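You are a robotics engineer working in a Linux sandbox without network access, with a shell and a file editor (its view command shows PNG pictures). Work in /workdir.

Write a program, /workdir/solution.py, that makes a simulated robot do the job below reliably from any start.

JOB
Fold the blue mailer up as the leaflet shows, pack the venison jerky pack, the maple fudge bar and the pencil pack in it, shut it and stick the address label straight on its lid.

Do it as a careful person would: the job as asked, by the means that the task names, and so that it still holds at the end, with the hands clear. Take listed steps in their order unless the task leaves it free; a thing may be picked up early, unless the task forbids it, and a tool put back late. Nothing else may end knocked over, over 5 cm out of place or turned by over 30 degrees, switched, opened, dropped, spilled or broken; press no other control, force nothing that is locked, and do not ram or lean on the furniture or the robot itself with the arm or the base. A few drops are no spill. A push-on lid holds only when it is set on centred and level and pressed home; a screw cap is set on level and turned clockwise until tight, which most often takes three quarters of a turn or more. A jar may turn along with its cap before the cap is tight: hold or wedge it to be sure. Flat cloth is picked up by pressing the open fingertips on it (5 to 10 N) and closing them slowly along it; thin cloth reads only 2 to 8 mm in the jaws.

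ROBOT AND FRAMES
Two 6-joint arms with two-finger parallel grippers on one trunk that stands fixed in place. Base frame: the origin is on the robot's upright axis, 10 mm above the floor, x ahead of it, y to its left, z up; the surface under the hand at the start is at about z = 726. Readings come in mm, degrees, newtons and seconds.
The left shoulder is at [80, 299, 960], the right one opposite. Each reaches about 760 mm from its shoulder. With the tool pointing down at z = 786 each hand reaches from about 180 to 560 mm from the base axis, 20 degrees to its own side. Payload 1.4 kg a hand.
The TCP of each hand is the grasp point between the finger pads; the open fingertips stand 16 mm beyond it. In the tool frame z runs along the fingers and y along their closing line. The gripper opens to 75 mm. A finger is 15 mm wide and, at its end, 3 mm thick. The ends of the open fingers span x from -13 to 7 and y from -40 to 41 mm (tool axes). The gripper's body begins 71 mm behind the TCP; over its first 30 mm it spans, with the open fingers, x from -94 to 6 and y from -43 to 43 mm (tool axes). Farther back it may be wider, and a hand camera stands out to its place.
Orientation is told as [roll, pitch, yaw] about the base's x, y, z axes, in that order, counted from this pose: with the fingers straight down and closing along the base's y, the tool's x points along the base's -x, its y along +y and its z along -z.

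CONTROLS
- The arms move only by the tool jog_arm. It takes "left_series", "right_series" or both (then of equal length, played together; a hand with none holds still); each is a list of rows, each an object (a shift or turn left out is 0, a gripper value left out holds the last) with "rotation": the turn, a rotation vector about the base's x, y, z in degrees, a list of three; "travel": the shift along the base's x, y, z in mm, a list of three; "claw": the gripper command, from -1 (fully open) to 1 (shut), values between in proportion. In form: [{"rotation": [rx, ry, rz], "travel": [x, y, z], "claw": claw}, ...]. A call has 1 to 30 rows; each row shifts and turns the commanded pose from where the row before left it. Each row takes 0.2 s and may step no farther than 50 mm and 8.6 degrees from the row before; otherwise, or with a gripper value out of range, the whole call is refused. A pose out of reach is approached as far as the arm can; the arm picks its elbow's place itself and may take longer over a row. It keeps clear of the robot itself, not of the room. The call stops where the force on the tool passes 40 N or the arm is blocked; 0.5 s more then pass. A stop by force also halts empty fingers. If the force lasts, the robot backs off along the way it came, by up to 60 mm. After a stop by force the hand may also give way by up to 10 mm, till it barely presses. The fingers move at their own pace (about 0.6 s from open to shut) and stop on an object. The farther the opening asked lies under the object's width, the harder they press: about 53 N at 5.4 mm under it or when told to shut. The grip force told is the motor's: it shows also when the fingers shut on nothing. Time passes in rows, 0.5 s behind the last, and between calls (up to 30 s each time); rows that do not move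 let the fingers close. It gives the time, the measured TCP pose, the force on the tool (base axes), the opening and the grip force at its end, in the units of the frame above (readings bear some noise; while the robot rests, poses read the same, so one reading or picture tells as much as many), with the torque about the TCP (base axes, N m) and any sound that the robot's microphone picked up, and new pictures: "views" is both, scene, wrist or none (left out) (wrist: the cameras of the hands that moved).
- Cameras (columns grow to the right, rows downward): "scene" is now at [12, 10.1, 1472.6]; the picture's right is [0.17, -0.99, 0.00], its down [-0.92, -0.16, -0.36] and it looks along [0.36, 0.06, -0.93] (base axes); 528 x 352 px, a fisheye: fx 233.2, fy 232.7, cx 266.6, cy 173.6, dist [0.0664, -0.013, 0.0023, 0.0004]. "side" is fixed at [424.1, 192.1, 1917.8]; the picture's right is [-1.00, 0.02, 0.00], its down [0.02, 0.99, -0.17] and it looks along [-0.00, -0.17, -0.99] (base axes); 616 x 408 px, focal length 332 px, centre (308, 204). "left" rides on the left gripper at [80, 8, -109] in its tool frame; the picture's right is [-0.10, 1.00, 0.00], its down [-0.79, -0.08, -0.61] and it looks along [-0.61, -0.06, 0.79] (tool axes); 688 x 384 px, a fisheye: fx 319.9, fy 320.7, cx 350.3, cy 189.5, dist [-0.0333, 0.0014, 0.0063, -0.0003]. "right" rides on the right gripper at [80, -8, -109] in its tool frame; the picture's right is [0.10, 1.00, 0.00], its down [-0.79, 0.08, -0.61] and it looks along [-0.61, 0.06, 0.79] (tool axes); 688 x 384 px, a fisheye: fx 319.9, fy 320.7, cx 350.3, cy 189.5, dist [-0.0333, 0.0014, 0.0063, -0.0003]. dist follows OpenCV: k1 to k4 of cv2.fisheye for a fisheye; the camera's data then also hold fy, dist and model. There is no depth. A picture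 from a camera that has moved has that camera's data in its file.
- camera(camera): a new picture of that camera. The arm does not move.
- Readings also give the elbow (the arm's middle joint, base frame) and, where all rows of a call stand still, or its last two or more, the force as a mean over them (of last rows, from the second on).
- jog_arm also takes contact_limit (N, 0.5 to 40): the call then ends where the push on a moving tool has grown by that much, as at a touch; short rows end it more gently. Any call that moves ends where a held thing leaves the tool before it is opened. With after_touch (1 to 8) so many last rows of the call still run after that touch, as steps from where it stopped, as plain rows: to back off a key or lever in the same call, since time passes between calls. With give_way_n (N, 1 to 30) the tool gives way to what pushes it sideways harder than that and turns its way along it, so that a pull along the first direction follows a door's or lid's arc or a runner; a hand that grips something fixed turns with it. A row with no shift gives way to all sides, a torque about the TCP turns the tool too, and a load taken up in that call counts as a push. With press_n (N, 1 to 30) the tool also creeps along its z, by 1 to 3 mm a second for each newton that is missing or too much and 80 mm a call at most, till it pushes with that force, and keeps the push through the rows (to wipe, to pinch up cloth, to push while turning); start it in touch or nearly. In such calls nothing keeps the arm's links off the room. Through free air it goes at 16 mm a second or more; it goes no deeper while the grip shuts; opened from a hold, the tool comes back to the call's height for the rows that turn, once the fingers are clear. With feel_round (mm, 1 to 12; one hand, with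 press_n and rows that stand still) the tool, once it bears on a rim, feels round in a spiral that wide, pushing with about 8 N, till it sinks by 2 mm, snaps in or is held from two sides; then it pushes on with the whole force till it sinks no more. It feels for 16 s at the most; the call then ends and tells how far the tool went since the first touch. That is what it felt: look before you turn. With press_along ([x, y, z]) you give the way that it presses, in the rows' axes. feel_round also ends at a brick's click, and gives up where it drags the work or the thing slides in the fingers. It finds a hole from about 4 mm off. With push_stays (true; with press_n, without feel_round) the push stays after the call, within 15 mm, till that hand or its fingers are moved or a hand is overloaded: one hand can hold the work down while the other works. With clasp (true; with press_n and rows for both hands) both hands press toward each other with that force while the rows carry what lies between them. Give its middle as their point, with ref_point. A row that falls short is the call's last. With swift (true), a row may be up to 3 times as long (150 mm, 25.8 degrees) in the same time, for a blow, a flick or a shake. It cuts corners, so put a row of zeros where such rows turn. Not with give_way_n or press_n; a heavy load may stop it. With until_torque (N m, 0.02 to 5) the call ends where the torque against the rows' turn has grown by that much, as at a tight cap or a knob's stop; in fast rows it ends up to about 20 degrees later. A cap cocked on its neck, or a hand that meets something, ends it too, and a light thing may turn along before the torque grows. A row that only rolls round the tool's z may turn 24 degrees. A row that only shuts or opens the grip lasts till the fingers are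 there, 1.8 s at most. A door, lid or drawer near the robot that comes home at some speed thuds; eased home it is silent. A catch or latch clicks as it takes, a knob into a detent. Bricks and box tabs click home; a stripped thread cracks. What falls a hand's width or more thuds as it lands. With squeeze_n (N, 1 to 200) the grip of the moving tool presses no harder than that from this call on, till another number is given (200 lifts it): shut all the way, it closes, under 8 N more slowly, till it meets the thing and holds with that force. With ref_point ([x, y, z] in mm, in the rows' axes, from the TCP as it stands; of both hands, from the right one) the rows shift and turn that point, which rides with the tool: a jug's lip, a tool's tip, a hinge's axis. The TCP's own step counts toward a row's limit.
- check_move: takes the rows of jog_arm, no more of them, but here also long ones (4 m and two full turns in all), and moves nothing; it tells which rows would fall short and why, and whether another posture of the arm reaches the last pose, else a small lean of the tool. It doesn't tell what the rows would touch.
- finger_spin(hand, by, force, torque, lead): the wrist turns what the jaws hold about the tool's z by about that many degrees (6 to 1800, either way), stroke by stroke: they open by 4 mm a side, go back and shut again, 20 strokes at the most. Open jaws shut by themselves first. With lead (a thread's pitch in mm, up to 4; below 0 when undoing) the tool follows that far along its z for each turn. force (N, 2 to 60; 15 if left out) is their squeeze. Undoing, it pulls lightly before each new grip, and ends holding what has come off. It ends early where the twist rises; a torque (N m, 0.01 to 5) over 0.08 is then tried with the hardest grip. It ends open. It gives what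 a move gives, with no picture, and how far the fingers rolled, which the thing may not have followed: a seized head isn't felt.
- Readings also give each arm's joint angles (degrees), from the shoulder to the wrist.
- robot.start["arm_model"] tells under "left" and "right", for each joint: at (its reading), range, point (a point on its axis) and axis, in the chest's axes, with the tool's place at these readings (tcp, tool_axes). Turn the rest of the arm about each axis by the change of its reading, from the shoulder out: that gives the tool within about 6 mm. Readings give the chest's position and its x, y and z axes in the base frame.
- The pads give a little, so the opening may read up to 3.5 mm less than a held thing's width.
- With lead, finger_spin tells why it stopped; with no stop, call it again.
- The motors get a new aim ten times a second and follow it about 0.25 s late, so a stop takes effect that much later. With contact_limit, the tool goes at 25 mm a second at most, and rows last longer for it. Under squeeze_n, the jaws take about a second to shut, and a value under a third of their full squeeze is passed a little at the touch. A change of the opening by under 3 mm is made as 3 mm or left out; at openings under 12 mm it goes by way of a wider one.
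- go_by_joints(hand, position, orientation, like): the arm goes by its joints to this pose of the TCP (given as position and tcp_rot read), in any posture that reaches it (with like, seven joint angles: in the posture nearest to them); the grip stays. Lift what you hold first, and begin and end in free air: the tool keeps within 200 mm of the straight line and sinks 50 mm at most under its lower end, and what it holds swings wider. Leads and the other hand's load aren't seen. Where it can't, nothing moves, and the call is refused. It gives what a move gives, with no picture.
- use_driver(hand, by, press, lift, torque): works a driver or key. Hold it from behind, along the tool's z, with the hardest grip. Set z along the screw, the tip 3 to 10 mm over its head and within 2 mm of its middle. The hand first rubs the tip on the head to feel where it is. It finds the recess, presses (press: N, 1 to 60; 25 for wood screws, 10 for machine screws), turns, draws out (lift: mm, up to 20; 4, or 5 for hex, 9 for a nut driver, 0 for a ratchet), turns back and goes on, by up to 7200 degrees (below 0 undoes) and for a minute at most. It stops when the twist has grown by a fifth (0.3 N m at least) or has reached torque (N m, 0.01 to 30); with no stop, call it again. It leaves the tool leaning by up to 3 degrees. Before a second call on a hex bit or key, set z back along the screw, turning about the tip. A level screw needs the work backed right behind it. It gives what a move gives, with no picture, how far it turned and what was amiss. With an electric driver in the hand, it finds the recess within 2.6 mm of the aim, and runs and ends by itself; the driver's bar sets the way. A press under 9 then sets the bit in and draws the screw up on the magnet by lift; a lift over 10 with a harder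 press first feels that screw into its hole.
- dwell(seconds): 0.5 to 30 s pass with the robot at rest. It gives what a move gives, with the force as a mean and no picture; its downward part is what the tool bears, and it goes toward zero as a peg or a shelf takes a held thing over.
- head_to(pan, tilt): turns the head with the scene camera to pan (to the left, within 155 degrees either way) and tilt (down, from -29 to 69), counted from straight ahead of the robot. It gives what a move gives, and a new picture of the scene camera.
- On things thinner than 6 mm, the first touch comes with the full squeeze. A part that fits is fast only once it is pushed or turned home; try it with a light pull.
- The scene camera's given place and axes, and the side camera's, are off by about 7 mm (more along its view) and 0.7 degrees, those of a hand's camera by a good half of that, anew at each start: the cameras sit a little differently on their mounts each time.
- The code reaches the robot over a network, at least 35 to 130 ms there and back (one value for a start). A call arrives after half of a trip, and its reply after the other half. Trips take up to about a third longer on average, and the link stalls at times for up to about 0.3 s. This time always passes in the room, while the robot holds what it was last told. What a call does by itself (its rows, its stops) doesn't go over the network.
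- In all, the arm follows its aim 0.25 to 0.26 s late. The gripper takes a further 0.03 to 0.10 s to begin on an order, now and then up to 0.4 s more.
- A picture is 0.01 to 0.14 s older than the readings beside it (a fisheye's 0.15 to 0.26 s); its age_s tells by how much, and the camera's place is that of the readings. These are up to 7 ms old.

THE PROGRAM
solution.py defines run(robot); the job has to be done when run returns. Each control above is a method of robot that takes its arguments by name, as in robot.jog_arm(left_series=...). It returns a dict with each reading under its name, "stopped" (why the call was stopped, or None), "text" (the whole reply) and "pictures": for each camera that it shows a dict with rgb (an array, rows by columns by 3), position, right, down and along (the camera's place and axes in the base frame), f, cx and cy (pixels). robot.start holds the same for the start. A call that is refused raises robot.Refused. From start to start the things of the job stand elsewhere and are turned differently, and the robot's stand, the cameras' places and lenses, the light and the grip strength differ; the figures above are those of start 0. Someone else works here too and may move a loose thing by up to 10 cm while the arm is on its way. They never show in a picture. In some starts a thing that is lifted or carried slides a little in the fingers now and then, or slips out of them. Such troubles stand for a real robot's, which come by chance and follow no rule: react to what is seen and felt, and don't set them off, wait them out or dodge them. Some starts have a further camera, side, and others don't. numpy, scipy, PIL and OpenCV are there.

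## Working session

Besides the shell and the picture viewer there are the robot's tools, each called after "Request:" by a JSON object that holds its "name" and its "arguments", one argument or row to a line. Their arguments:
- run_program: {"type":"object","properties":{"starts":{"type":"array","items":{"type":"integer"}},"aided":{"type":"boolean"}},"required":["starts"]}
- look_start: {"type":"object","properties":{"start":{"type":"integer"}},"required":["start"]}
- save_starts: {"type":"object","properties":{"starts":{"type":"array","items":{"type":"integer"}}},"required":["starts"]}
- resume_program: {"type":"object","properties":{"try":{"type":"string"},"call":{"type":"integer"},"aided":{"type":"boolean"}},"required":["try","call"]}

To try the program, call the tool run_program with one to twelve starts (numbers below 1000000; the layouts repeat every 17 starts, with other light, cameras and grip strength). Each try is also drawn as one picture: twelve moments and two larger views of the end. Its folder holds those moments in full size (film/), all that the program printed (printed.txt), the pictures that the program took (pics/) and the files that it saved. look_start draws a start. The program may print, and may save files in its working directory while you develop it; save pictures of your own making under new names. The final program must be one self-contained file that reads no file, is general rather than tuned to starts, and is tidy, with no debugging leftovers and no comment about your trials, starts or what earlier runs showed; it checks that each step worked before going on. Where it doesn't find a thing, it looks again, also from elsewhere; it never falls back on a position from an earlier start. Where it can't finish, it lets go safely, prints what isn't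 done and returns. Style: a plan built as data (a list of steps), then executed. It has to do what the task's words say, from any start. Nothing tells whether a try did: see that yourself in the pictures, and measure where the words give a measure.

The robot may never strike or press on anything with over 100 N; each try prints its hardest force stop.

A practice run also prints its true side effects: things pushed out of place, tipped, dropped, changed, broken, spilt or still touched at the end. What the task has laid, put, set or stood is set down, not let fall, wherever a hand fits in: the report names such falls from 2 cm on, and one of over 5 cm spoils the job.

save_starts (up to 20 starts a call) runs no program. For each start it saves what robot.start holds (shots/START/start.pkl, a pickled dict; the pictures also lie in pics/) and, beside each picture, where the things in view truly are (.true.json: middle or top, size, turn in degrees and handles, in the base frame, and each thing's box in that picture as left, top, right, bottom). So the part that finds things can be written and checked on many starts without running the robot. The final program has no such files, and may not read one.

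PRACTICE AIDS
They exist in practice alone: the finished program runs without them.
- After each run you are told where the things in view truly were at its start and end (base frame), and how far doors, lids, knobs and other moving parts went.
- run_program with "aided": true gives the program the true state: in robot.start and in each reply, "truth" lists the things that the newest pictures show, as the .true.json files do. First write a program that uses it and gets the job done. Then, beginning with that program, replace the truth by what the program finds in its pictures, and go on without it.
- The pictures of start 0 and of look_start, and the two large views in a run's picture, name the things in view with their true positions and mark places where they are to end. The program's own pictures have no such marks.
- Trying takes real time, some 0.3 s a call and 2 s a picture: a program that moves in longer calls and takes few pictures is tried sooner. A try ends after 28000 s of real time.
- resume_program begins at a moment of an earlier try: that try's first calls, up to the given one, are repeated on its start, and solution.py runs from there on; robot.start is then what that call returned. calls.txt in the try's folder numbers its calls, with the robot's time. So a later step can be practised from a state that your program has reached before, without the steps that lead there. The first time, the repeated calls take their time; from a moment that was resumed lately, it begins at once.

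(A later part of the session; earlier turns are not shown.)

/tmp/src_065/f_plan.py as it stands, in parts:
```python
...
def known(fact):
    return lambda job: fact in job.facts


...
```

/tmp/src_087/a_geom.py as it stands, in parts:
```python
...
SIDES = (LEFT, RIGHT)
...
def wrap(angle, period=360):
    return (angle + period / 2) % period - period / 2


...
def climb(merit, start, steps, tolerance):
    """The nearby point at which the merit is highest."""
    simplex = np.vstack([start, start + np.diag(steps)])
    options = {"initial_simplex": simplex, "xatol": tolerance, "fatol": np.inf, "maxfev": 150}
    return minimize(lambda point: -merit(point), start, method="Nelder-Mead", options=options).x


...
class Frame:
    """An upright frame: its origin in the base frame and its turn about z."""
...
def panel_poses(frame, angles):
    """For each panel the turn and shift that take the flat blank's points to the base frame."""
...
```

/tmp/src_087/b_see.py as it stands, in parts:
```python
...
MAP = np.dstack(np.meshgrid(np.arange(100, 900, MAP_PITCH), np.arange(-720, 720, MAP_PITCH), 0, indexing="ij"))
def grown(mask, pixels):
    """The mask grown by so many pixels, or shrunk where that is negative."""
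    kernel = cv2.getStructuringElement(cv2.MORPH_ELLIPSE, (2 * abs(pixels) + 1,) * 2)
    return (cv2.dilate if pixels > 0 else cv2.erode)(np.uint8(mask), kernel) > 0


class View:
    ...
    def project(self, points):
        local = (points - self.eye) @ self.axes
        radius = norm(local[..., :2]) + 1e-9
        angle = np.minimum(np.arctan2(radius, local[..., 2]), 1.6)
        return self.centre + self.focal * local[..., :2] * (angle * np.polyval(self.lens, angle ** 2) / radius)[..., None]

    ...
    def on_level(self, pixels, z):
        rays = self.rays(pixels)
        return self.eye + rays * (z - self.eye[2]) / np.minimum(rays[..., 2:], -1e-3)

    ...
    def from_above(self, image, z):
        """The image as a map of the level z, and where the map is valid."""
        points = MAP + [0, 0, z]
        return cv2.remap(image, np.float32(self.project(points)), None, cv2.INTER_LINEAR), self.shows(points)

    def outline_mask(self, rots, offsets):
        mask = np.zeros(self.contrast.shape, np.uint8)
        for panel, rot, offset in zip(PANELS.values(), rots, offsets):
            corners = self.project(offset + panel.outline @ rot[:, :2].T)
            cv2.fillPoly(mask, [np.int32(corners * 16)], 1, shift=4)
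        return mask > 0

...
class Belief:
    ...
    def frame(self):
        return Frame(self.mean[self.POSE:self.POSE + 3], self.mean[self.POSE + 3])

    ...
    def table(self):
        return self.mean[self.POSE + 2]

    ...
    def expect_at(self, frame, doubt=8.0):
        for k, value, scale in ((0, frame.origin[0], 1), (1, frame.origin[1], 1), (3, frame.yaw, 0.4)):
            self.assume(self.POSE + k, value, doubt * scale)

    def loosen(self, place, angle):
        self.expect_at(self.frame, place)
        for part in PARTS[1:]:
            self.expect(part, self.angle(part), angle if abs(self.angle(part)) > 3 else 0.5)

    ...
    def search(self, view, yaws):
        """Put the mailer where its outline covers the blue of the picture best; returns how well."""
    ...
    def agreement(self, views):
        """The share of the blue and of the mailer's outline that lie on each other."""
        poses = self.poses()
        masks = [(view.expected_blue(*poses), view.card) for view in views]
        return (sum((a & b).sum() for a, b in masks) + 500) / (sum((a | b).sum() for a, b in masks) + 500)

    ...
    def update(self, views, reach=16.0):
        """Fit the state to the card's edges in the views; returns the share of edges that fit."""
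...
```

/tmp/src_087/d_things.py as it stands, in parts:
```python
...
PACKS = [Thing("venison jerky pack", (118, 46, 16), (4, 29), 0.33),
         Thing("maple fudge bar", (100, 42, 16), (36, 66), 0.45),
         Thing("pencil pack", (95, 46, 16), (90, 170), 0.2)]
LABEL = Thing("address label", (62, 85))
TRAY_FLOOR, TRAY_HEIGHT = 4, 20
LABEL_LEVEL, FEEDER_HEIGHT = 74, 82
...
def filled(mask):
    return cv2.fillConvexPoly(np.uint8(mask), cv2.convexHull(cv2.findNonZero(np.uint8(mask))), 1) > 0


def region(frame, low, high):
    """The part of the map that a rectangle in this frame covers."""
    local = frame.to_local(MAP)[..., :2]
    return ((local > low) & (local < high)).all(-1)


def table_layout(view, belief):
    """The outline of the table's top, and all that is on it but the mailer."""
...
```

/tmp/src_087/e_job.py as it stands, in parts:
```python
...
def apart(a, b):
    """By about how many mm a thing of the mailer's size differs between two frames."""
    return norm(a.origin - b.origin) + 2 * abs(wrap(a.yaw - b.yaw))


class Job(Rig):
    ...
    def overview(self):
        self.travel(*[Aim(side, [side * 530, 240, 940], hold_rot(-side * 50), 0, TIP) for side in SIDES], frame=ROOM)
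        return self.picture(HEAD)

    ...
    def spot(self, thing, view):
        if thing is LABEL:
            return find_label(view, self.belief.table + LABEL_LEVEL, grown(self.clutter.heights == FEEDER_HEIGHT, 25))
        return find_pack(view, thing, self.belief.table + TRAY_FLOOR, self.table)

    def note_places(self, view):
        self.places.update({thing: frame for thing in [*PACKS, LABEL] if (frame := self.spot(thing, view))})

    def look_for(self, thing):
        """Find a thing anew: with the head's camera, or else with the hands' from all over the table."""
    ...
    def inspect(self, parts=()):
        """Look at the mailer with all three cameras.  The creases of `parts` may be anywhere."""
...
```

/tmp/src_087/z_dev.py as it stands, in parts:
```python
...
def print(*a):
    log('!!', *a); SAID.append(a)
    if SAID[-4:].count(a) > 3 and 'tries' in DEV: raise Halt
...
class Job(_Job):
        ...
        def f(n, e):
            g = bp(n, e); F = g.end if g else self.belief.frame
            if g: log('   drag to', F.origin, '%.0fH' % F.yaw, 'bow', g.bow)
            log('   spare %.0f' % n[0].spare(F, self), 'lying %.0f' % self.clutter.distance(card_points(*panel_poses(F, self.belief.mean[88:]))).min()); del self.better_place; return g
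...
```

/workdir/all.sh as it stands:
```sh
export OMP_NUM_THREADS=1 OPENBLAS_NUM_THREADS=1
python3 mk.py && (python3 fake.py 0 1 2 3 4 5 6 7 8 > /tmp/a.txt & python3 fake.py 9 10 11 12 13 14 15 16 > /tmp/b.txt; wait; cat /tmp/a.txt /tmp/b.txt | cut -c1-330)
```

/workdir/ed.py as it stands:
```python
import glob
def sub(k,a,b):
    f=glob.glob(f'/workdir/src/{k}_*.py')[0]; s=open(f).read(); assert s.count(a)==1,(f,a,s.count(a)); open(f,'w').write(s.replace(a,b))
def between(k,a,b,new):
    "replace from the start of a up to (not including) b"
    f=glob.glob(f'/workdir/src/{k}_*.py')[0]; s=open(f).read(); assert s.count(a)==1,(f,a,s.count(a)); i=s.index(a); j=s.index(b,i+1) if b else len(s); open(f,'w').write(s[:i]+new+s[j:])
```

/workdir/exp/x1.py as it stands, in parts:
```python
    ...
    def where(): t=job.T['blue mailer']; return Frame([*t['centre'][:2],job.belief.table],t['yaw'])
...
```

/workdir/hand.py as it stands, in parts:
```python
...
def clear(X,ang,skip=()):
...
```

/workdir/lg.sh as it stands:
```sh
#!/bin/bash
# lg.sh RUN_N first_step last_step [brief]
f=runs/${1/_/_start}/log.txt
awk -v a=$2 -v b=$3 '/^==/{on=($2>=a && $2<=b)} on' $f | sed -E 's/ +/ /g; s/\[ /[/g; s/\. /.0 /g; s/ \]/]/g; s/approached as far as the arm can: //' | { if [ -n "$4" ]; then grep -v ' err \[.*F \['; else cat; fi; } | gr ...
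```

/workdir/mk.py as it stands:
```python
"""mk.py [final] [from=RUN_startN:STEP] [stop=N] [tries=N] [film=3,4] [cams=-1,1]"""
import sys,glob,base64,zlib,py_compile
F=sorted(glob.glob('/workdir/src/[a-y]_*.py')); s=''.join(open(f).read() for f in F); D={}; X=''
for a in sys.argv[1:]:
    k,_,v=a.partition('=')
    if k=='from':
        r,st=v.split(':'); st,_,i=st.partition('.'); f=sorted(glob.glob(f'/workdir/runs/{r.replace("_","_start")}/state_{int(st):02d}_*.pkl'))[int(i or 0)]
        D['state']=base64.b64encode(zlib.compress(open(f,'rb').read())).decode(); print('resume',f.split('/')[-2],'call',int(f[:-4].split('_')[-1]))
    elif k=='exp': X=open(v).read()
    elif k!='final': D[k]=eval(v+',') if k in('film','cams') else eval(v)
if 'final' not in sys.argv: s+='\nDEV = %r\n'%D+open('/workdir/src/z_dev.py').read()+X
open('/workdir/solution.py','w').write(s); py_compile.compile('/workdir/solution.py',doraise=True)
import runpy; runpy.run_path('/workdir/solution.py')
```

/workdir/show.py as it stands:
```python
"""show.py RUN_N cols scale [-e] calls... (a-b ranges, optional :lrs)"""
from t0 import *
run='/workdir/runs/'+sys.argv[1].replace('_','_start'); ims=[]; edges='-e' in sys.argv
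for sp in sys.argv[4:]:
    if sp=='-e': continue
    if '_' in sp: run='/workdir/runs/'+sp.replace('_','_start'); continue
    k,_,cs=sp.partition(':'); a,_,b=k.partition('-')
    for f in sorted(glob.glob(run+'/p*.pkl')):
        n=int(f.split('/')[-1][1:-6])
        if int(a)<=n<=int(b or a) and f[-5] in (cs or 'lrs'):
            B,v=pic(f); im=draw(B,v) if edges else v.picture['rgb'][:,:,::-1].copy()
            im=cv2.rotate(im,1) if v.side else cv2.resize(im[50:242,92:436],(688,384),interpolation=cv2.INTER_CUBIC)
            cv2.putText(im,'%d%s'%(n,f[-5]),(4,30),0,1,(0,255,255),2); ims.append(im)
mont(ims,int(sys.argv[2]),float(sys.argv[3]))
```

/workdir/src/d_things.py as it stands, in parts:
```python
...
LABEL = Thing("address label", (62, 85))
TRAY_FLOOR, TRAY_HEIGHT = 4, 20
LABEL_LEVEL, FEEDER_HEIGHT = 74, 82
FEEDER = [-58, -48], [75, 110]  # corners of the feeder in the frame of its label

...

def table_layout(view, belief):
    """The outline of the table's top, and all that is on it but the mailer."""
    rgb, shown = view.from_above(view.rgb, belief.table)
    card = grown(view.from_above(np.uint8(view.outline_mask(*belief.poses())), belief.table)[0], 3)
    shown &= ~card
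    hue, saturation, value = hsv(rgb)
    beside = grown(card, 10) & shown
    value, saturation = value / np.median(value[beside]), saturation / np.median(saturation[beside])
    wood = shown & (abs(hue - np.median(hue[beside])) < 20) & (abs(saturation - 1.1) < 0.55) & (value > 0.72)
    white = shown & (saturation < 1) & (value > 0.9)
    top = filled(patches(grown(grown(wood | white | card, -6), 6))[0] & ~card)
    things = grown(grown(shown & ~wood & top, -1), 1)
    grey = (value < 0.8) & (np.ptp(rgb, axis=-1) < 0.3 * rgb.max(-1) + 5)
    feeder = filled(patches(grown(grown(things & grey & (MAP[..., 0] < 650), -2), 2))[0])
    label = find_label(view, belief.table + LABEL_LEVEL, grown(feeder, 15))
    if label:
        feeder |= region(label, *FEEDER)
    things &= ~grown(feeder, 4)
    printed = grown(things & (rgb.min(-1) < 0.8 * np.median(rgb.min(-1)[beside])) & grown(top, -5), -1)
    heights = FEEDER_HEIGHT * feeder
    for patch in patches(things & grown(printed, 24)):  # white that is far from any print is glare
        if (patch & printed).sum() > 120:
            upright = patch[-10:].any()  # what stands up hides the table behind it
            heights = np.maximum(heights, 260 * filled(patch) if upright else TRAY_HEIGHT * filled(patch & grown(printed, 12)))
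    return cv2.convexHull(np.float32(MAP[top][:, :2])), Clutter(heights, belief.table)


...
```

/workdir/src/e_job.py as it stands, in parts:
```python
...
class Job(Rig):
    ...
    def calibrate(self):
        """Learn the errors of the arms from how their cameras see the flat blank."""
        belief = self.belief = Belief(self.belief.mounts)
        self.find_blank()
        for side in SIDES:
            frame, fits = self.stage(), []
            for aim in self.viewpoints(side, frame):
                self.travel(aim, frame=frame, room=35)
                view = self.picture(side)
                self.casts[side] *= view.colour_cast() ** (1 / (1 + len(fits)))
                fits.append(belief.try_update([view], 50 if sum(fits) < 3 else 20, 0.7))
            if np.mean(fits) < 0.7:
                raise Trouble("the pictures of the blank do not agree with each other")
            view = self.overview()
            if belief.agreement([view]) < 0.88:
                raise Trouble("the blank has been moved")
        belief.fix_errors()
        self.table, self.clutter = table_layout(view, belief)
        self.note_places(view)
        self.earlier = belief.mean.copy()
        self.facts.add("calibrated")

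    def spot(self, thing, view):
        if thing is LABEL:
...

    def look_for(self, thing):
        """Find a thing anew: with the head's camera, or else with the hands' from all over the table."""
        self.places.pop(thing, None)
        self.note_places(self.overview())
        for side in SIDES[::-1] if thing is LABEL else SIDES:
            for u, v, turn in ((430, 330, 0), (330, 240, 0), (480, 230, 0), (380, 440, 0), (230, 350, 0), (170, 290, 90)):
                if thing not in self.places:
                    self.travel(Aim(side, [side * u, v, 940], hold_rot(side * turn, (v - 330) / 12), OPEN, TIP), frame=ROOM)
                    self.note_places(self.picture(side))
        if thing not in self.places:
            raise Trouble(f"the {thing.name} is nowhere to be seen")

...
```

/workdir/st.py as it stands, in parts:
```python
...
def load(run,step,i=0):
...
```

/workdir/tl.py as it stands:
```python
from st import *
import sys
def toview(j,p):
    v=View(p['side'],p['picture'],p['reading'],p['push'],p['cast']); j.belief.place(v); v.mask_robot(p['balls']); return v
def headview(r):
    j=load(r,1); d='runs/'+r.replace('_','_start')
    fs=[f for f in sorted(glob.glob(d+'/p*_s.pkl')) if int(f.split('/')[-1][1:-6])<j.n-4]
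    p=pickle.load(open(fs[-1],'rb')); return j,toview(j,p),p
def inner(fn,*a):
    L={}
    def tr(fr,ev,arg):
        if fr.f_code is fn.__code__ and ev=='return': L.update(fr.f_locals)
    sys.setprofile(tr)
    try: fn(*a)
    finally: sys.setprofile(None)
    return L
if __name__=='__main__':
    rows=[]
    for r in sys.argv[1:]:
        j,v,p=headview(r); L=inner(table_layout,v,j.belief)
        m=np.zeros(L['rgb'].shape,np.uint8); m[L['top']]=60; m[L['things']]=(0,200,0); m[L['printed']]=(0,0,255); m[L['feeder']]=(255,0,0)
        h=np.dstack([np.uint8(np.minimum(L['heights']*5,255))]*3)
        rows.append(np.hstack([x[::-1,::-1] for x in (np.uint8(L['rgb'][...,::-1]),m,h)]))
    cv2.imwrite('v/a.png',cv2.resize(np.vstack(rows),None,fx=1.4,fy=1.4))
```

```bash
cd /workdir && sed -n '/    def agreement/,/    def try_update/p' src/b_see.py; sed -n '/    def expected_blue/,/^class Belief/p' src/b_see.py; grep -n "^NAME" src/*.py; python3 show.py 088_2000 3 0.7 -e 373-376
```

```text
    def agreement(self, views):
        """The share of the blue and of the mailer's outline that lie on each other."""
        poses = self.poses()
        masks = [(view.expected_blue(*poses), view.card) for view in views]
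        return (sum((a & b).sum() for a, b in masks) + 500) / (sum((a | b).sum() for a, b in masks) + 500)

    def scan(self, views, part, angles):
        """Set a crease to the angle that the pictures bear out best."""
        expected, scores = self.angle(part), []
        for angle in angles:
            self.mean[self.slot(part)] = angle
            found = np.concatenate([view.match_edges(*self.poses(), 3)[3] for view in views])
            edges = np.nansum(1.3 - (found / 4) ** 2) - 0.3 * len(found)
            scores.append(edges + 1000 * self.agreement(views) - 0.05 * abs(angle - expected))
        self.expect(part, angles[np.argmax(scores)], 4)

    def panel_twists(self, rots, offsets):
        twists = np.zeros((len(PARTS), 6, self.SIZE - self.POSE))
        twists[0, :, :4] = np.hstack([shifts(np.eye(3)), turns([0, 0, 1.0], offsets[0])])
        for k, panel in enumerate(PANELS.values()):
            if panel.parent:
                twists[k] = twists[PARTS.index(panel.parent)]
                twists[k, :, 3 + k] = turns(rots[k] @ panel.axis, offsets[k] + rots[k] @ panel.pivot)[:, 0]
        return twists

    def update(self, views, reach=16.0):
        """Fit the state to the card's edges in the views; returns the share of edges that fit."""
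        prior = np.r_[self.mean, np.zeros(6 * len(views))]
        firmness = np.diag(np.r_[np.zeros(self.SIZE), np.tile(self.WOBBLE ** -2, len(views))])
        firmness[:self.SIZE, :self.SIZE] = np.linalg.inv(self.cov)
        state = np.concatenate([self.mean] + [view.wobble for view in views])
        for pixels in np.r_[reach, np.geomspace(reach, 2.5, int(2.5 * np.log(reach / 2.5)) + 2), 2.5]:
            rots, offsets = self.poses()
            panel_twists = self.panel_twists(rots, offsets)
            normal, pull = firmness.copy(), firmness @ (prior - state)
            fits = []
            for number, view in enumerate(views):
                camera_twists = self.place(view)
                index, points, gain, found = view.match_edges(
                    rots, offsets, max(2, pixels / 3) if view.side == HEAD else pixels)
                miss = found - self.errors(view.side)[27]
                noise = np.hypot(0.4, 0.5 * norm(gain))
                fits.append(abs(miss) < 2.5 * noise)
                wrench = np.hstack([np.cross(points, gain), gain])
                first = self.CAMERA * (view.side + 1)
                slopes = np.zeros((len(index), len(state)))
                slopes[:, first:first + self.CAMERA] = -wrench @ camera_twists
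                slopes[:, first + 27] = 1
                slopes[:, self.POSE:self.SIZE] = np.einsum("ni,nij->nj", wrench, panel_twists[EDGE_PANEL[index]])
                slopes[:, self.SIZE + 6 * number:][:, :6] = slopes[:, first + 21:first + 27]
                spread = np.maximum(noise, pixels / (12 if view.side == HEAD else 4))
                weight = np.nan_to_num(0.3 / (spread ** 2 + miss ** 2 / 2))
                normal += slopes.T @ (slopes * weight[:, None])
                pull += slopes.T @ (weight * np.nan_to_num(miss))
            state += np.linalg.solve(normal, pull)
            self.mean = state[:self.SIZE].copy()
            for view, wobble in zip(views, state[self.SIZE:].reshape(-1, 6)):
                view.wobble = wobble.copy()
        self.cov = np.linalg.inv(normal)[:self.SIZE, :self.SIZE]
        for view in views:
            self.place(view)
        fits = np.concatenate(fits)
        return fits.sum() / max(len(fits), 30)

    def try_update(self, views, reach, least):
    def expected_blue(self, rots, offsets):
        covered = np.zeros(self.contrast.shape, np.uint8)
        for part, corners in COVERS.items():
            pixels = self.project(offsets[PARTS.index(part)] + corners @ rots[PARTS.index(part)].T)
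            cv2.fillConvexPoly(covered, cv2.convexHull(np.int32(pixels)), 1)
        return self.outline_mask(rots, offsets) & self.clear & (self.card | (covered == 0))

    def match_edges(self, rots, offsets, reach):
        """Look up to `reach` pixels across each visible card edge for where the blue ends.

        Returns the samples' numbers, their places, the pixels gained per mm of their
        shift, and the pixels to the edge found (NaN where there is none).
        """
        rot = rots[EDGE_PANEL]
        middle = offsets[EDGE_PANEL] + np.einsum("nij,nj->ni", rot, EDGE_POINT)
        outward = np.einsum("nij,nj->ni", rot, EDGE_NORMAL)
        sight = unit(middle - self.eye)
        facing = -(sight * rot[:, :, 2]).sum(1)
        across = unit(np.cross(sight, np.cross(rot[:, :, 2], outward))) * np.sign(facing)[:, None]
        face = rot[:, :, 2] * np.sign(facing)[:, None]
        points = middle + CARD / 2 * np.where(EDGE_CUT[:, None], face, across)
        pixels = self.project(points)
        slope = np.stack([self.project(points + step) - pixels for step in np.eye(3)], axis=-1)
        along = np.einsum("nij,nj->ni", slope, np.cross(rot[:, :, 2], outward))
        normal = unit(along[:, ::-1] * [1, -1])
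        normal *= np.sign(np.einsum("ni,nij,nj->n", normal, slope, across))[:, None]
        gain = np.einsum("ni,nij->nj", normal, slope)
        scale = norm(gain)

        def depth_at(pixels_out):
            return card_depth(self.eye, unit(middle + across * (pixels_out / scale)[:, None] - self.eye), rots, offsets)

        rim = -CARD * scale * (face * across).sum(1) * EDGE_CUT
        free = np.isinf(depth_at(0.5 * scale)) & np.isinf(depth_at(CARD * scale + 2))
        on_card = ~free & (rim > 0.9) & (depth_at(0 * scale) > norm(middle - self.eye) - 4)
        backed = np.isfinite(depth_at(-np.maximum(rim, 0) / 2 - 3))
        index = np.flatnonzero((free | on_card) & backed & self.shows(points))

        steps = np.arange(-reach - 3, reach + 3.1, 0.5)
        line = pixels[index, None] + steps[:, None] * normal[index, None]
        blueness = self.sample(self.blueness, line)
        fall = -np.gradient(self.sample(self.contrast, line), axis=1)
        before, peak, after = fall[:, 5:-7], fall[:, 6:-6], fall[:, 7:-5]
        inner, outer = blueness[:, 1:-11], np.minimum(blueness[:, 8:-4], blueness[:, 10:-2])
        limit = np.where(free[index, None], 0.3 * inner, inner - 0.12)
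        valid = (inner > 0.17) & (outer < limit) & (peak > 1.5) & (peak >= before) & (peak > after)
        places = steps[6:-6] + 0.25 * (before - after) / np.minimum(before - 2 * peak + after, -1e-3)
        places += np.where(free, 0, np.hypot(rim / 2, 0.9) - rim / 2)[index, None]
        best = np.where(valid, abs(places), np.inf).argmin(1)
        found = np.where(valid.any(1), places[np.arange(len(index)), best], np.nan)
        return index, points[index], gain[index], found


def given_pose(picture):
    axes = Rotation.from_matrix(np.array([picture["right"], picture["down"], picture["along"]]).T)
    return np.array(picture["position"], float), axes.as_matrix()


# ---------------------------------------------------------------- what is where

class Belief:
src/a_geom.py:22:NAME = {LEFT: "left", HEAD: "scene", RIGHT: "right"}
```

View /workdir/v/a.png

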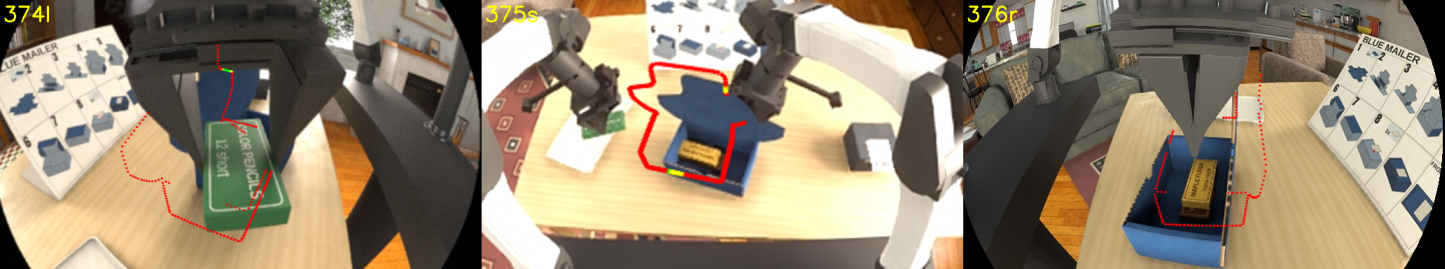

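```bash
cd /workdir && sed -n '/    def search/,/    def agreement/p' src/b_see.py; cat > /tmp/q4.py <<'EOF'
from tl import *
j=load('088_2000',15); B=j.belief
V=[toview(j,pickle.load(open(f'runs/088_start2000/p{n}.pkl','rb'))) for n in('374_l','375_s','376_r')]
print(B.search(V[1],np.arange(-60,61,10)),B.frame.origin,B.frame.yaw)
print(B.update(V,30),B.frame.origin,B.frame.yaw,[round(B.agreement([v]),2) for v in V])
B.loosen(8,8);print(B.update(V,24),B.frame.origin,B.frame.yaw,[round(B.agreement([v]),2) for v in V])
EOF
./py /tmp/q4.py
```

```text
    def search(self, view, yaws):
        """Put the mailer where its outline covers the blue of the picture best; returns how well."""
        score = np.float32(np.where(view.card, 1, -1) * view.clear)
        score = cv2.copyMakeBorder(score, *[80] * 4, cv2.BORDER_CONSTANT)
        frame = self.frame
        for turns_tried in (yaws, np.arange(-12, 13, 3), np.arange(-3, 4)):
            found = []
            for yaw in frame.yaw + np.array(turns_tried):
                mask = np.uint8(view.outline_mask(*panel_poses(Frame(frame.origin, yaw), self.mean[self.CREASES:])))
                x, y, width, height = cv2.boundingRect(mask)
                match = cv2.matchTemplate(score, np.float32(mask[y:y + height, x:x + width]), cv2.TM_CCORR)
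                _, best, _, corner = cv2.minMaxLoc(match)
                found.append((best / mask.sum(), yaw, np.subtract(corner, (x + 80, y + 80))))
            share, yaw, shift = max(found, key=lambda entry: entry[0])
            frame = Frame(view.on_level(view.project(frame.origin) + shift, self.table), wrap(yaw + 90) - 90)
        self.expect_at(frame, 15)
        return share

    def agreement(self, views):
0.49017305194206956 [496.   17.8 725.3] -176.49775711947484
0.01950354609929078 [495.9  26.6 725.3] -175.03327120881417 [np.float64(0.35), np.float64(0.6), np.float64(0.12)]
0.05921052631578947 [510.2  27.8 725.3] -176.64064580968423 [np.float64(0.36), np.float64(0.62), np.float64(0.09)]
```

```bash
cd /workdir && nproc && cat > ins.py <<'EOF'
"""does inspect recover from a moved mailer?"""
import os; os.environ['OMP_NUM_THREADS']=os.environ['OPENBLAS_NUM_THREADS']='1'
from tl import *
from multiprocessing import Pool
cv2.setNumThreads(1)
def one(a):
    r,s=a
    try: j=load(r,s)
    except IndexError: return None
    d='runs/'+r.replace('_','_start'); fs=[f for f in sorted(glob.glob(d+'/p*.pkl')) if int(f.split('/')[-1][1:-6])<=j.n][-3:]
    P={p['side']:p for p in (pickle.load(open(f,'rb')) for f in fs)}
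    if len(P)<3: return None
    F=j.belief.frame; g=np.random.default_rng(s*1000+int(r[4:])); an=g.uniform(0,7); m0=j.belief.mean.copy()
    j.belief.expect_at(Frame(F.origin+g.uniform(30,100)*np.array([np.cos(an),np.sin(an),0]),F.yaw+g.uniform(-30,30))); j.earlier=j.belief.mean.copy()
    j.travel=j.move=lambda *a,**k:None; j.picture=lambda s:toview(j,P[s])
    try: j.inspect()
    except Trouble: return r,s,'fail %.0f'%apart(F,j.belief.frame)
    e=apart(F,j.belief.frame); a=abs(j.belief.mean-m0)[88:].max()
    return r,s,('ok' if e<8 and a<10 else 'WRONG %.0f %.0f'%(e,a))
if __name__=='__main__':
    R=[d[5:].replace('_start','_') for d in sorted(glob.glob('runs/'+sys.argv[1]+'_start*'))]
    with Pool(os.cpu_count()) as p: res=[x for x in p.map(one,[(r,s) for r in R for s in (3,7,11,13,15,17,19,21)]) if x]
    print(sum(x[2]=='ok' for x in res),'of',len(res),*['%s:%d %s;'%x for x in res if x[2]!='ok'])
EOF
time python3 ins.py 088
```

```text
2
74 of 88 088_2000:13 fail 12; 088_2000:15 fail 315; 088_2001:13 fail 56; 088_2002:13 fail 210; 088_2003:13 fail 214; 088_2005:13 fail 276; 088_2006:11 fail 237; 088_2006:13 fail 270; 088_2007:13 fail 74; 088_2008:15 fail 96; 088_2011:13 fail 65; 088_2012:13 fail 235; 088_2012:15 fail 61; 088_2029:13 fail 45;
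real	0m45.228s
user	1m19.049s
sys	0m0.648s
```

```bash
cd /workdir && grep -n -A14 "^def climb" src/a_geom.py | cut -d- -f2-; cat > /tmp/e1.py <<'EOF'
from ed import *
between('b','    def search(self','    def agreement(self','''    def search(self, view, yaws):
        """Put the mailer where its outline covers the blue of the picture best; returns how well."""
        score = np.float32(np.where(view.card, 1, -1) * view.clear)
        bordered = cv2.copyMakeBorder(score, *[80] * 4, cv2.BORDER_CONSTANT)

        def outline(pose):
            return view.outline_mask(*panel_poses(Frame([*pose[:2], self.table], pose[2]), self.mean[self.CREASES:]))

        def cover(pose):
            return score[outline(pose)].sum()

        def slid(yaw):
            mask = np.uint8(outline([*self.frame.origin[:2], yaw]))
            x, y, width, height = cv2.boundingRect(mask)
            match = cv2.matchTemplate(bordered, np.float32(mask[y:y + height, x:x + width]), cv2.TM_CCORR)
            shift = np.subtract(cv2.minMaxLoc(match)[3], (x + 80, y + 80))
            return np.array([*view.on_level(view.project(self.frame.origin) + shift, self.table)[:2], yaw])

        guesses = sorted(map(slid, self.frame.yaw + yaws), key=cover)[-6:]
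        best = max((climb(cover, guess, [24, 24, 8], 1) for guess in guesses), key=cover)
        self.expect_at(Frame([*best[:2], self.table], wrap(best[2] + 90) - 90), 15)
        return score[outline(best)].mean()

''')
EOF
./py /tmp/e1.py; python3 mk.py tries=9; time python3 ins.py 088
```

```text
73:def climb(merit, start, steps, tolerance):
    """The nearby point at which the merit is highest."""
    simplex = np.vstack([start, start + np.diag(steps)])
    options = {"initial_simplex": simplex, "xatol": tolerance, "fatol": np.inf, "maxfev": 150}
    return minimize(lambda point: -merit(point), start, method="Nelder-Mead", options=options).x


def turns(axes, points):
    """Twists (6 x n) of turning by one degree about each axis through its point."""
    axes = np.atleast_2d(axes)
    return RAD * np.hstack([axes, np.cross(points, axes)]).T


def shifts(axes):
    """Twists (6 x n) of shifting by one mm along each axis."""
88 of 88
real	0m51.403s
user	1m28.893s
sys	0m0.739s
```

```bash
cd /workdir && ./lg.sh 088_2001 13 13 | head -24 | cut -c1-120; for d in runs/08[02348]_start*; do awk '/^== 1 /{exit} /spot.*None/{printf "%s:%s ", FILENAME, $3}' $d/log.txt; done | sed 's/runs.//g; s/.log.txt//g'; echo; grep -c "spot.* [lr] None" runs/08[02348]_start*/log.txt | grep -v ":0" | sed 's/runs.//g; s/.log.txt//g' | tr '\n' ' '
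```

```text
== 13 pack the venison jerky pack call 485 t989
 spare 86 lying 198
 486 blue[364, 117, 739] y-97 t0
 487 spot venis l [1.4 3.5 -3.5]
!! pack the venison jerky pack: the venison jerky pack is not where it was
 488 t995 l [-65.5 8.0 124.9] err [2.6 -1.1 0.9] F [0.7 2.3 0.8] g 75.0
 489 t997 l [-222.2 334.6 894.7] err [0.1 0.6 -1.8] F [0.1 0.3 -0.7] g 75.0
 490 t998 r [344.6 -18.2 189.8] err [1.4 -0.6 -0.2] F [0.2 2.7 1.9] g 0.0
 496 inspect 0.94 [362.8 116.9 736.6 -96.5] err [-1.2 -0.1 -1.4 0.5] lwt 90/85 liw 90/94 rwt 90/93 riw 90/86 fit 0.87
== 13 pack the venison jerky pack call 496 t1005
 spare 100 lying 201
 498 spot venis l [-3.7 -0.1 -0.5]
 499 veni[475, 418, 750] y-49 t0
 499 t1014 l [0.0 -23.7 46.6] err [0.0 -0.4 -2.4] F [0.2 -1.2 -1.3] g 55.2
 502 spot venis s [1.2 1.2 0.2]
 502 spot maple s [0.1 0.5 -4.8]
 502 spot penci s None
 502 spot addre s [1.0 -1.4 0.2]
 508 inspect 0.94 [362.9 116.1 736.6 -96.6] err [-1.1 -0.9 -1.4 0.4] lwt 90/85 liw 90/94 rwt 90/93 riw 90/86 fit 0.86
== 13 pack the venison jerky pack call 508 t1033
 spare 100 lying 201
 510 spot venis l [-3.3 -0.0 -0.8]
 511 veni[460, 406, 750] y-49 t0
 511 t1042 l [0.8 23.1 47.0] err [0.8 -0.2 -2.0] F [0.3 0.0 -2.1] g 54.5
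082_start67:addre 
082_start57:1 082_start67:1 084_start1005:1 084_start1007:49 088_start2007:1 088_start2011:1 
```

```bash
cd /workdir && ./lg.sh 084_1007 13 15 b | grep -v "spot \(addre\|penci\|maple\).*None" | cut -c1-110 | head -48; sed -n '/^def stick_label/,/^WINGS_IN\|^UPRIGHT/p' src/f_plan.py
```

```text
== 13 pack the venison jerky pack call 270 t532
 spare 95 lying 124
 272 spot maple l [-2.9 1.4 -0.7]
 274 spot maple l [-3.3 0.6 -0.4]
 276 mapl[576, 417, 744] y111 t0
 278 mapl[559, 431, 853] y110 t0
 279 mapl[402, 79, 864] y81 t7
 281 peek [417.0 54.7 729.7 -99.1] err [-3.0 -1.3 -2.3 -0.1] fit 0.92
 282 mapl[426, 54, 749] y81 t7
 283 mapl[427, 53, 743] y81 t0
 290 inspect 0.92 [417.3 55.2 729.7 -98.9] err [-2.7 -0.8 -2.3 0.1] fit 0.87
== 13 pack the venison jerky pack call 290 t562
 spare 100 lying 125
 292 spot venis l [-0.1 1.0 -5.8]
 293 veni[594, 431, 744] y108 t0
 296 spot venis s [-4.9 0.2 -3.3]
 296 spot maple s [-2.1 -0.5 0.1]
 296 spot penci s [-3.8 -0.2 -2.9]
 296 spot addre s [-0.3 -1.3 -0.4]
 302 inspect 0.92 [417.2 55.5 729.7 -98.9] err [-2.8 -0.5 -2.3 0.1] fit 0.89
== 13 pack the venison jerky pack call 302 t592
 spare 93 lying 124
 304 spot venis l [-3.4 1.1 -0.6]
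 306 spot venis l [-3.0 0.2 -0.2]
 308 veni[595, 431, 744] y107 t0
 310 veni[570, 443, 847] y107 t1
 311 veni[406, 76, 862] y80 t1
 313 peek [416.8 55.1 729.7 -98.9] err [-3.2 -0.9 -2.3 0.1] fit 0.93
 314 veni[425, 55, 761] y81 t1
 315 veni[425, 55, 759] y81 t0
 322 inspect 0.92 [417.3 55.2 729.7 -98.9] err [-2.7 -0.8 -2.3 0.1] fit 0.90
== 15 pack the pencil pack call 322 t623
 spare 94 lying 125
 324 spot penci l [-2.7 1.0 -0.2]
 326 spot penci l [-3.3 2.5 0.0]
 328 trea[576, 417, 736] y111 t0
 330 penc[507, 372, 854] y109 t0
 331 penc[407, 74, 865] y-99 t11
 334 peek [417.2 54.4 729.7 -99.0] err [-2.8 -1.6 -2.3 0.0] fit 0.96
 335 penc[424, 54, 779] y-99 t11
 336 penc[425, 54, 775] y-99 t0
 343 inspect 0.92 [417.3 55.0 729.7 -98.9] err [-2.7 -1.0 -2.3 0.1] fit 0.87
def stick_label(job):
    if job.taken:
        return lay_label(job.taken[1])
    if LABEL not in job.places:
        return [look_for(LABEL)]
    frame = job.places[LABEL]
    side = nearer_hand(frame)
    aim, _ = job.easiest([Aim(side, np.array([0, -50, -2]), hold_rot(-side * 90, 30, side * tilt), 40, [-8, 0, 16])
                          for tilt in (35, 28, 42, 20, 12)], frame, 130)
    return peel_label(aim, frame) + lay_label(aim)


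def is_labelled(job):
    frame = job.belief.frame
    where, yaws = region(frame, [-55, -20], [55, 20]), frame.yaw + np.arange(-24, 25, 8)
    labels = [find_label(view, job.belief.table + LABEL_LEVEL, where, yaws) for view in job.views]
    return any(label and abs(wrap(label.yaw - frame.yaw)) < 10 for label in labels)


LABEL_U = 20
UPRIGHT, SHUT = (82, 98), {"lid": (85, 100), "tuck": (70, 125)}
```

```bash
cd /workdir && ./lg.sh 084_1007 21 21 b | grep -v "spot \(venis\|penci\|maple\)" | cut -c1-110 | head -40; sed -n '/^def peel_label/,/^def stick_label/p' src/f_plan.py
```

```text
== 21 stick the address label on the lid call 433 t863
 spare 8 lying 181
 435 spot addre r [-5.1 -2.3 -0.3]
 437 spot addre r [-4.0 -0.7 0.4]
 438 addr[395, -336, 815] y-126 t0
 439 addr[398, -338, 820] y-126 t0
 441 addr[403, -342, 876] y-126 t63
 442 addr[403, -342, 885] y-126 t63
 443 addr[406, 0, 889] y-85 t49
 445 peek [415.5 18.6 729.7 -84.3] err [-3.5 -0.4 -2.3 -0.3] fit 0.90
 446 addr[419, -2, 817] y-85 t11
 448 addr[419, -2, 817] y-85 t15
 449 addr[419, -3, 816] y-85 t16 mapl[426, 19, 743] y95 t0 veni[424, 20, 759] y95 t0 blue[418, 19, 733] y-84 t
 450 addr[417, -3, 808] y-85 t5 mapl[427, 19, 743] y95 t0
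 451 addr[417, -3, 806] y-85 t2
 463 inspect 0.95 [415.6 19.5 729.7 -84.4] err [-2.4 0.5 -2.3 -0.4] fit 0.89
== 21 stick the address label on the lid call 463 t924
 spare 18 lying 180
 465 spot addre r None
 468 spot addre s None
 470 spot addre r None
 472 spot addre r None
 474 spot addre r None
 476 spot addre r None
 478 spot addre r None
 480 spot addre r None
 482 spot addre l None
 484 spot addre l None
 486 spot addre l None
 488 spot addre l None
 490 spot addre l None
 492 spot addre l None
!! stick the address label on the lid: the address label is nowhere to be seen
 500 inspect 0.94 [415.9 18.4 729.7 -84.4] err [-2.1 -0.6 -2.3 -0.4] fit 0.88
!! END t988 clicks 2 ven[0, 6, 26] y-1 t0 map[0, 8, 10] y-1 t0 pen[0, 6, 42] y-1 t0 add[21, -3, 73] y-1 t2
def peel_label(aim, frame):
    """Bend the end that overhangs the feeder up with one finger, pinch it, and peel the label off."""
    end = swing(np.array([0, -14, 0]), [0, -1, 0])

    def raising(angle, jaws, **more):
        return aim._replace(at=end(angle, 28) + rot_x(30) @ [0, jaws / 2 + 1, -16], **more)

    return [*approach(LABEL, aim, frame, 60),
            go(aim._replace(pace=15), *[raising(angle, aim.jaws, pace=4) for angle in (0, 18, 36)],
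               raising(60, 0, rows=3)._replace(jaws=24), pause(aim.side, 0.4), frame=frame),
            take(LABEL, aim, 200, ONE_LABEL),
            go(*[Aim(aim.side, [0, v, z], pace=3) for v, z in ((-18, 19), (-10, 29), (0, 54), (0, 100))], frame=frame)]


def lay_label(aim):
    """Lower the label till its far end lies on the lid, pin that end, let go, and press the rest down."""
    side, spots = aim.side, [np.array([LABEL_U, v, 76]) for v in (30, 0, -30)]

    def holding(v, z, lean=30, **more):
        return Aim(side, [LABEL_U, v, z], rot_x(lean) @ aim.rot, point=aim.point, **more)

    return [fly(holding(-30, 180, 15), load=[(-25, 0, 50, 45)]),
            fly(Aim(-side, [-side * 90, 10, 140], hold_rot(-side * 90, 0, -side * 30), 0, CORNER)),
            holds(side, ONE_LABEL, "the label"), peek(-side),
            go(holding(-21, 121), holding(-23, 102, pace=4), holding(-26, 90, pace=3)),
            go(Aim(-side, spots[0] + 25 * UP)), press(-side, spots[0], 8),
            release(holding(-26, 93, jaws=12, rows=4)),
            go(holding(-70, 103, pace=4), holding(-85, 125), holding(-85, 150, 15)._replace(at=[side * 140, -70, 150])),
            *[some for last, spot in zip(spots, spots[1:]) for some in (
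                lift_off(-side, last, 20), press(-side, spot, 8), go(pause(-side, 0.6)))],
            lift_off(-side, spots[-1], 60)]


def stick_label(job):
```

```bash
cd /workdir && cat > /tmp/e1.py <<'EOF'
from ed import *
# tray from the packs
sub('d','TRAY_FLOOR, TRAY_HEIGHT = 4, 20\n','TRAY_FLOOR, TRAY_HEIGHT = 4, 20\nTRAY_BAY = [-82, -52], [82, 52]  # corners of the tray\'s part round a pack, in the pack\'s frame\n')
sub('d','''def table_layout(view, belief):
    """The outline of the table's top, and all that is on it but the mailer."""''','''def table_layout(view, belief, packs=()):
    """The outline of the table's top, and all that is on it but the mailer.
    The white tray can be lost in glare, so it is told by the frames of the packs on it."""''')
sub('d','''    things &= ~grown(feeder, 4)
''','''    tray = filled(sum(region(pack, *TRAY_BAY) for pack in packs)) if packs else np.zeros_like(feeder)
    things &= ~grown(feeder, 4) & ~grown(tray, 4)
''')
sub('d','heights = FEEDER_HEIGHT * feeder\n','heights = np.maximum(FEEDER_HEIGHT * feeder, TRAY_HEIGHT * tray)\n')
sub('e','''        self.table, self.clutter = table_layout(view, belief)
        self.note_places(view)
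''','''        self.table, self.clutter = table_layout(view, belief)
        self.note_places(view)
        for pack in PACKS:
            self.look_around(pack)
        self.table, self.clutter = table_layout(view, belief, [self.places[pack] for pack in PACKS])
''')
between('e','    def look_for(self','        for side in SIDES[::-1] if thing is LABEL','''    def look_for(self, thing):
        """Find the things anew with the head's camera, and make sure of this one."""
        self.places.clear()
        self.note_places(self.overview())
        self.look_around(thing)

    def look_around(self, thing):
        """Look with the hands' cameras from all over the table till the thing's place is known."""
''')
EOF
./py /tmp/e1.py; python3 mk.py tries=9; cat > tray_chk.py <<'EOF'
from tl import *
import collections
ims=[]
for d in sorted(glob.glob('runs/0[5-9][0-9]_start*')):
    r=d[5:].replace('_start','_')
    try: j,v,p=headview(r)
    except Exception as e: continue
    j.table,j.clutter=table_layout(v,j.belief); j.places={}; j.note_places(v); o=[]
    if len(j.places)<4: o.append('missing %s'%[t.name for t in [*PACKS,LABEL] if t not in j.places])
    j.table,j.clutter=table_layout(v,j.belief,[j.places[k] for k in PACKS if k in j.places]); H=j.clutter.heights; known=np.zeros(H.shape,bool)
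    for n,t in j.T.items():
        if 'mailer' in n or n in [k.name for k in [*PACKS,LABEL]] or 'size' not in t: continue
        h=np.array(t['size'][:2])/2; m=region(Frame(t['centre'],t['yaw']),-h,h); known|=grown(m,3)
        if m.any() and (H>0)[m].mean()<0.97: o.append('%s %.2f'%(n,(H>0)[m].mean()))
    if ((H==20)&~known).sum()>20: o.append('false %d'%((H==20)&~known).sum())
    if o: print(r,o)
    rgb=np.uint8(v.from_above(v.rgb,j.belief.table)[0][...,::-1]).copy()
    for k,c in((20,(0,0,255)),(82,(255,0,255)),(260,(0,160,0))): cv2.drawContours(rgb,cv2.findContours(np.uint8(H==k),0,1)[0],-1,c,2)
    cv2.polylines(rgb,[np.int32((j.table[:,0,::-1]-MAP[0,0,1::-1])/4)],True,(255,0,0),1)
    rgb=cv2.resize(rgb[::-1,::-1],None,fx=.6,fy=.6,interpolation=cv2.INTER_AREA); cv2.putText(rgb,r,(2,116),0,.4,(0,255,255)); ims.append(rgb)
print(len(ims),[n for n in j.T if 'mailer' not in n]); ims=ims[-63:]; ims+=[0*ims[0]]*(-len(ims)%7)
cv2.imwrite('v/a.png',np.vstack([np.hstack(ims[i:i+7]) for i in range(0,len(ims),7)]))
EOF
python3 tray_chk.py
```

```text
Traceback (most recent call last):
  File "/workdir/tray_chk.py", line 11, in <module>
    for n,t in j.T.items():
               ^^^
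AttributeError: 'Job' object has no attribute 'T'. Did you mean: 't'?
```

View /workdir/v/a.png

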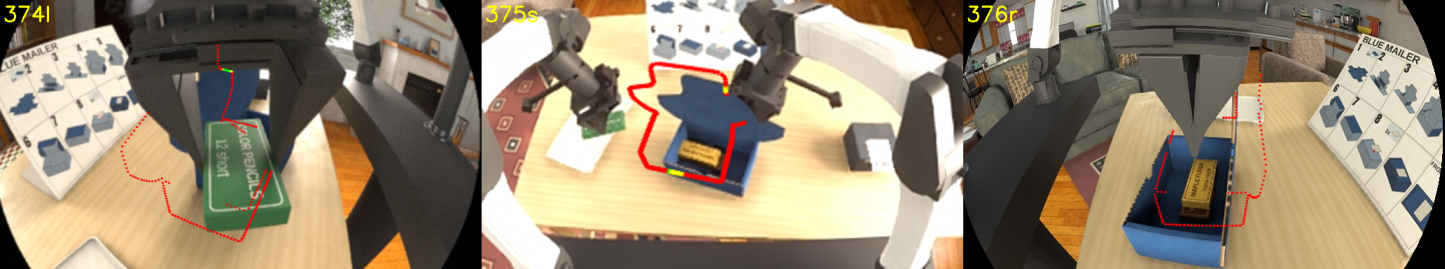

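```bash
cd /workdir && sed -i "s/try: j,v,p=headview(r)/try: j,v,p=headview(r); j.T=p['T']/" tray_chk.py && python3 tray_chk.py
```

```text
057_0 ['false 941']
061_0 ['false 922']
071_0 ['false 921']
072_0 ['false 899']
088_2000 ['false 582']
82 ['venison jerky pack', 'maple fudge bar', 'pencil pack', 'address label', 'label feeder', 'treat tray']
```

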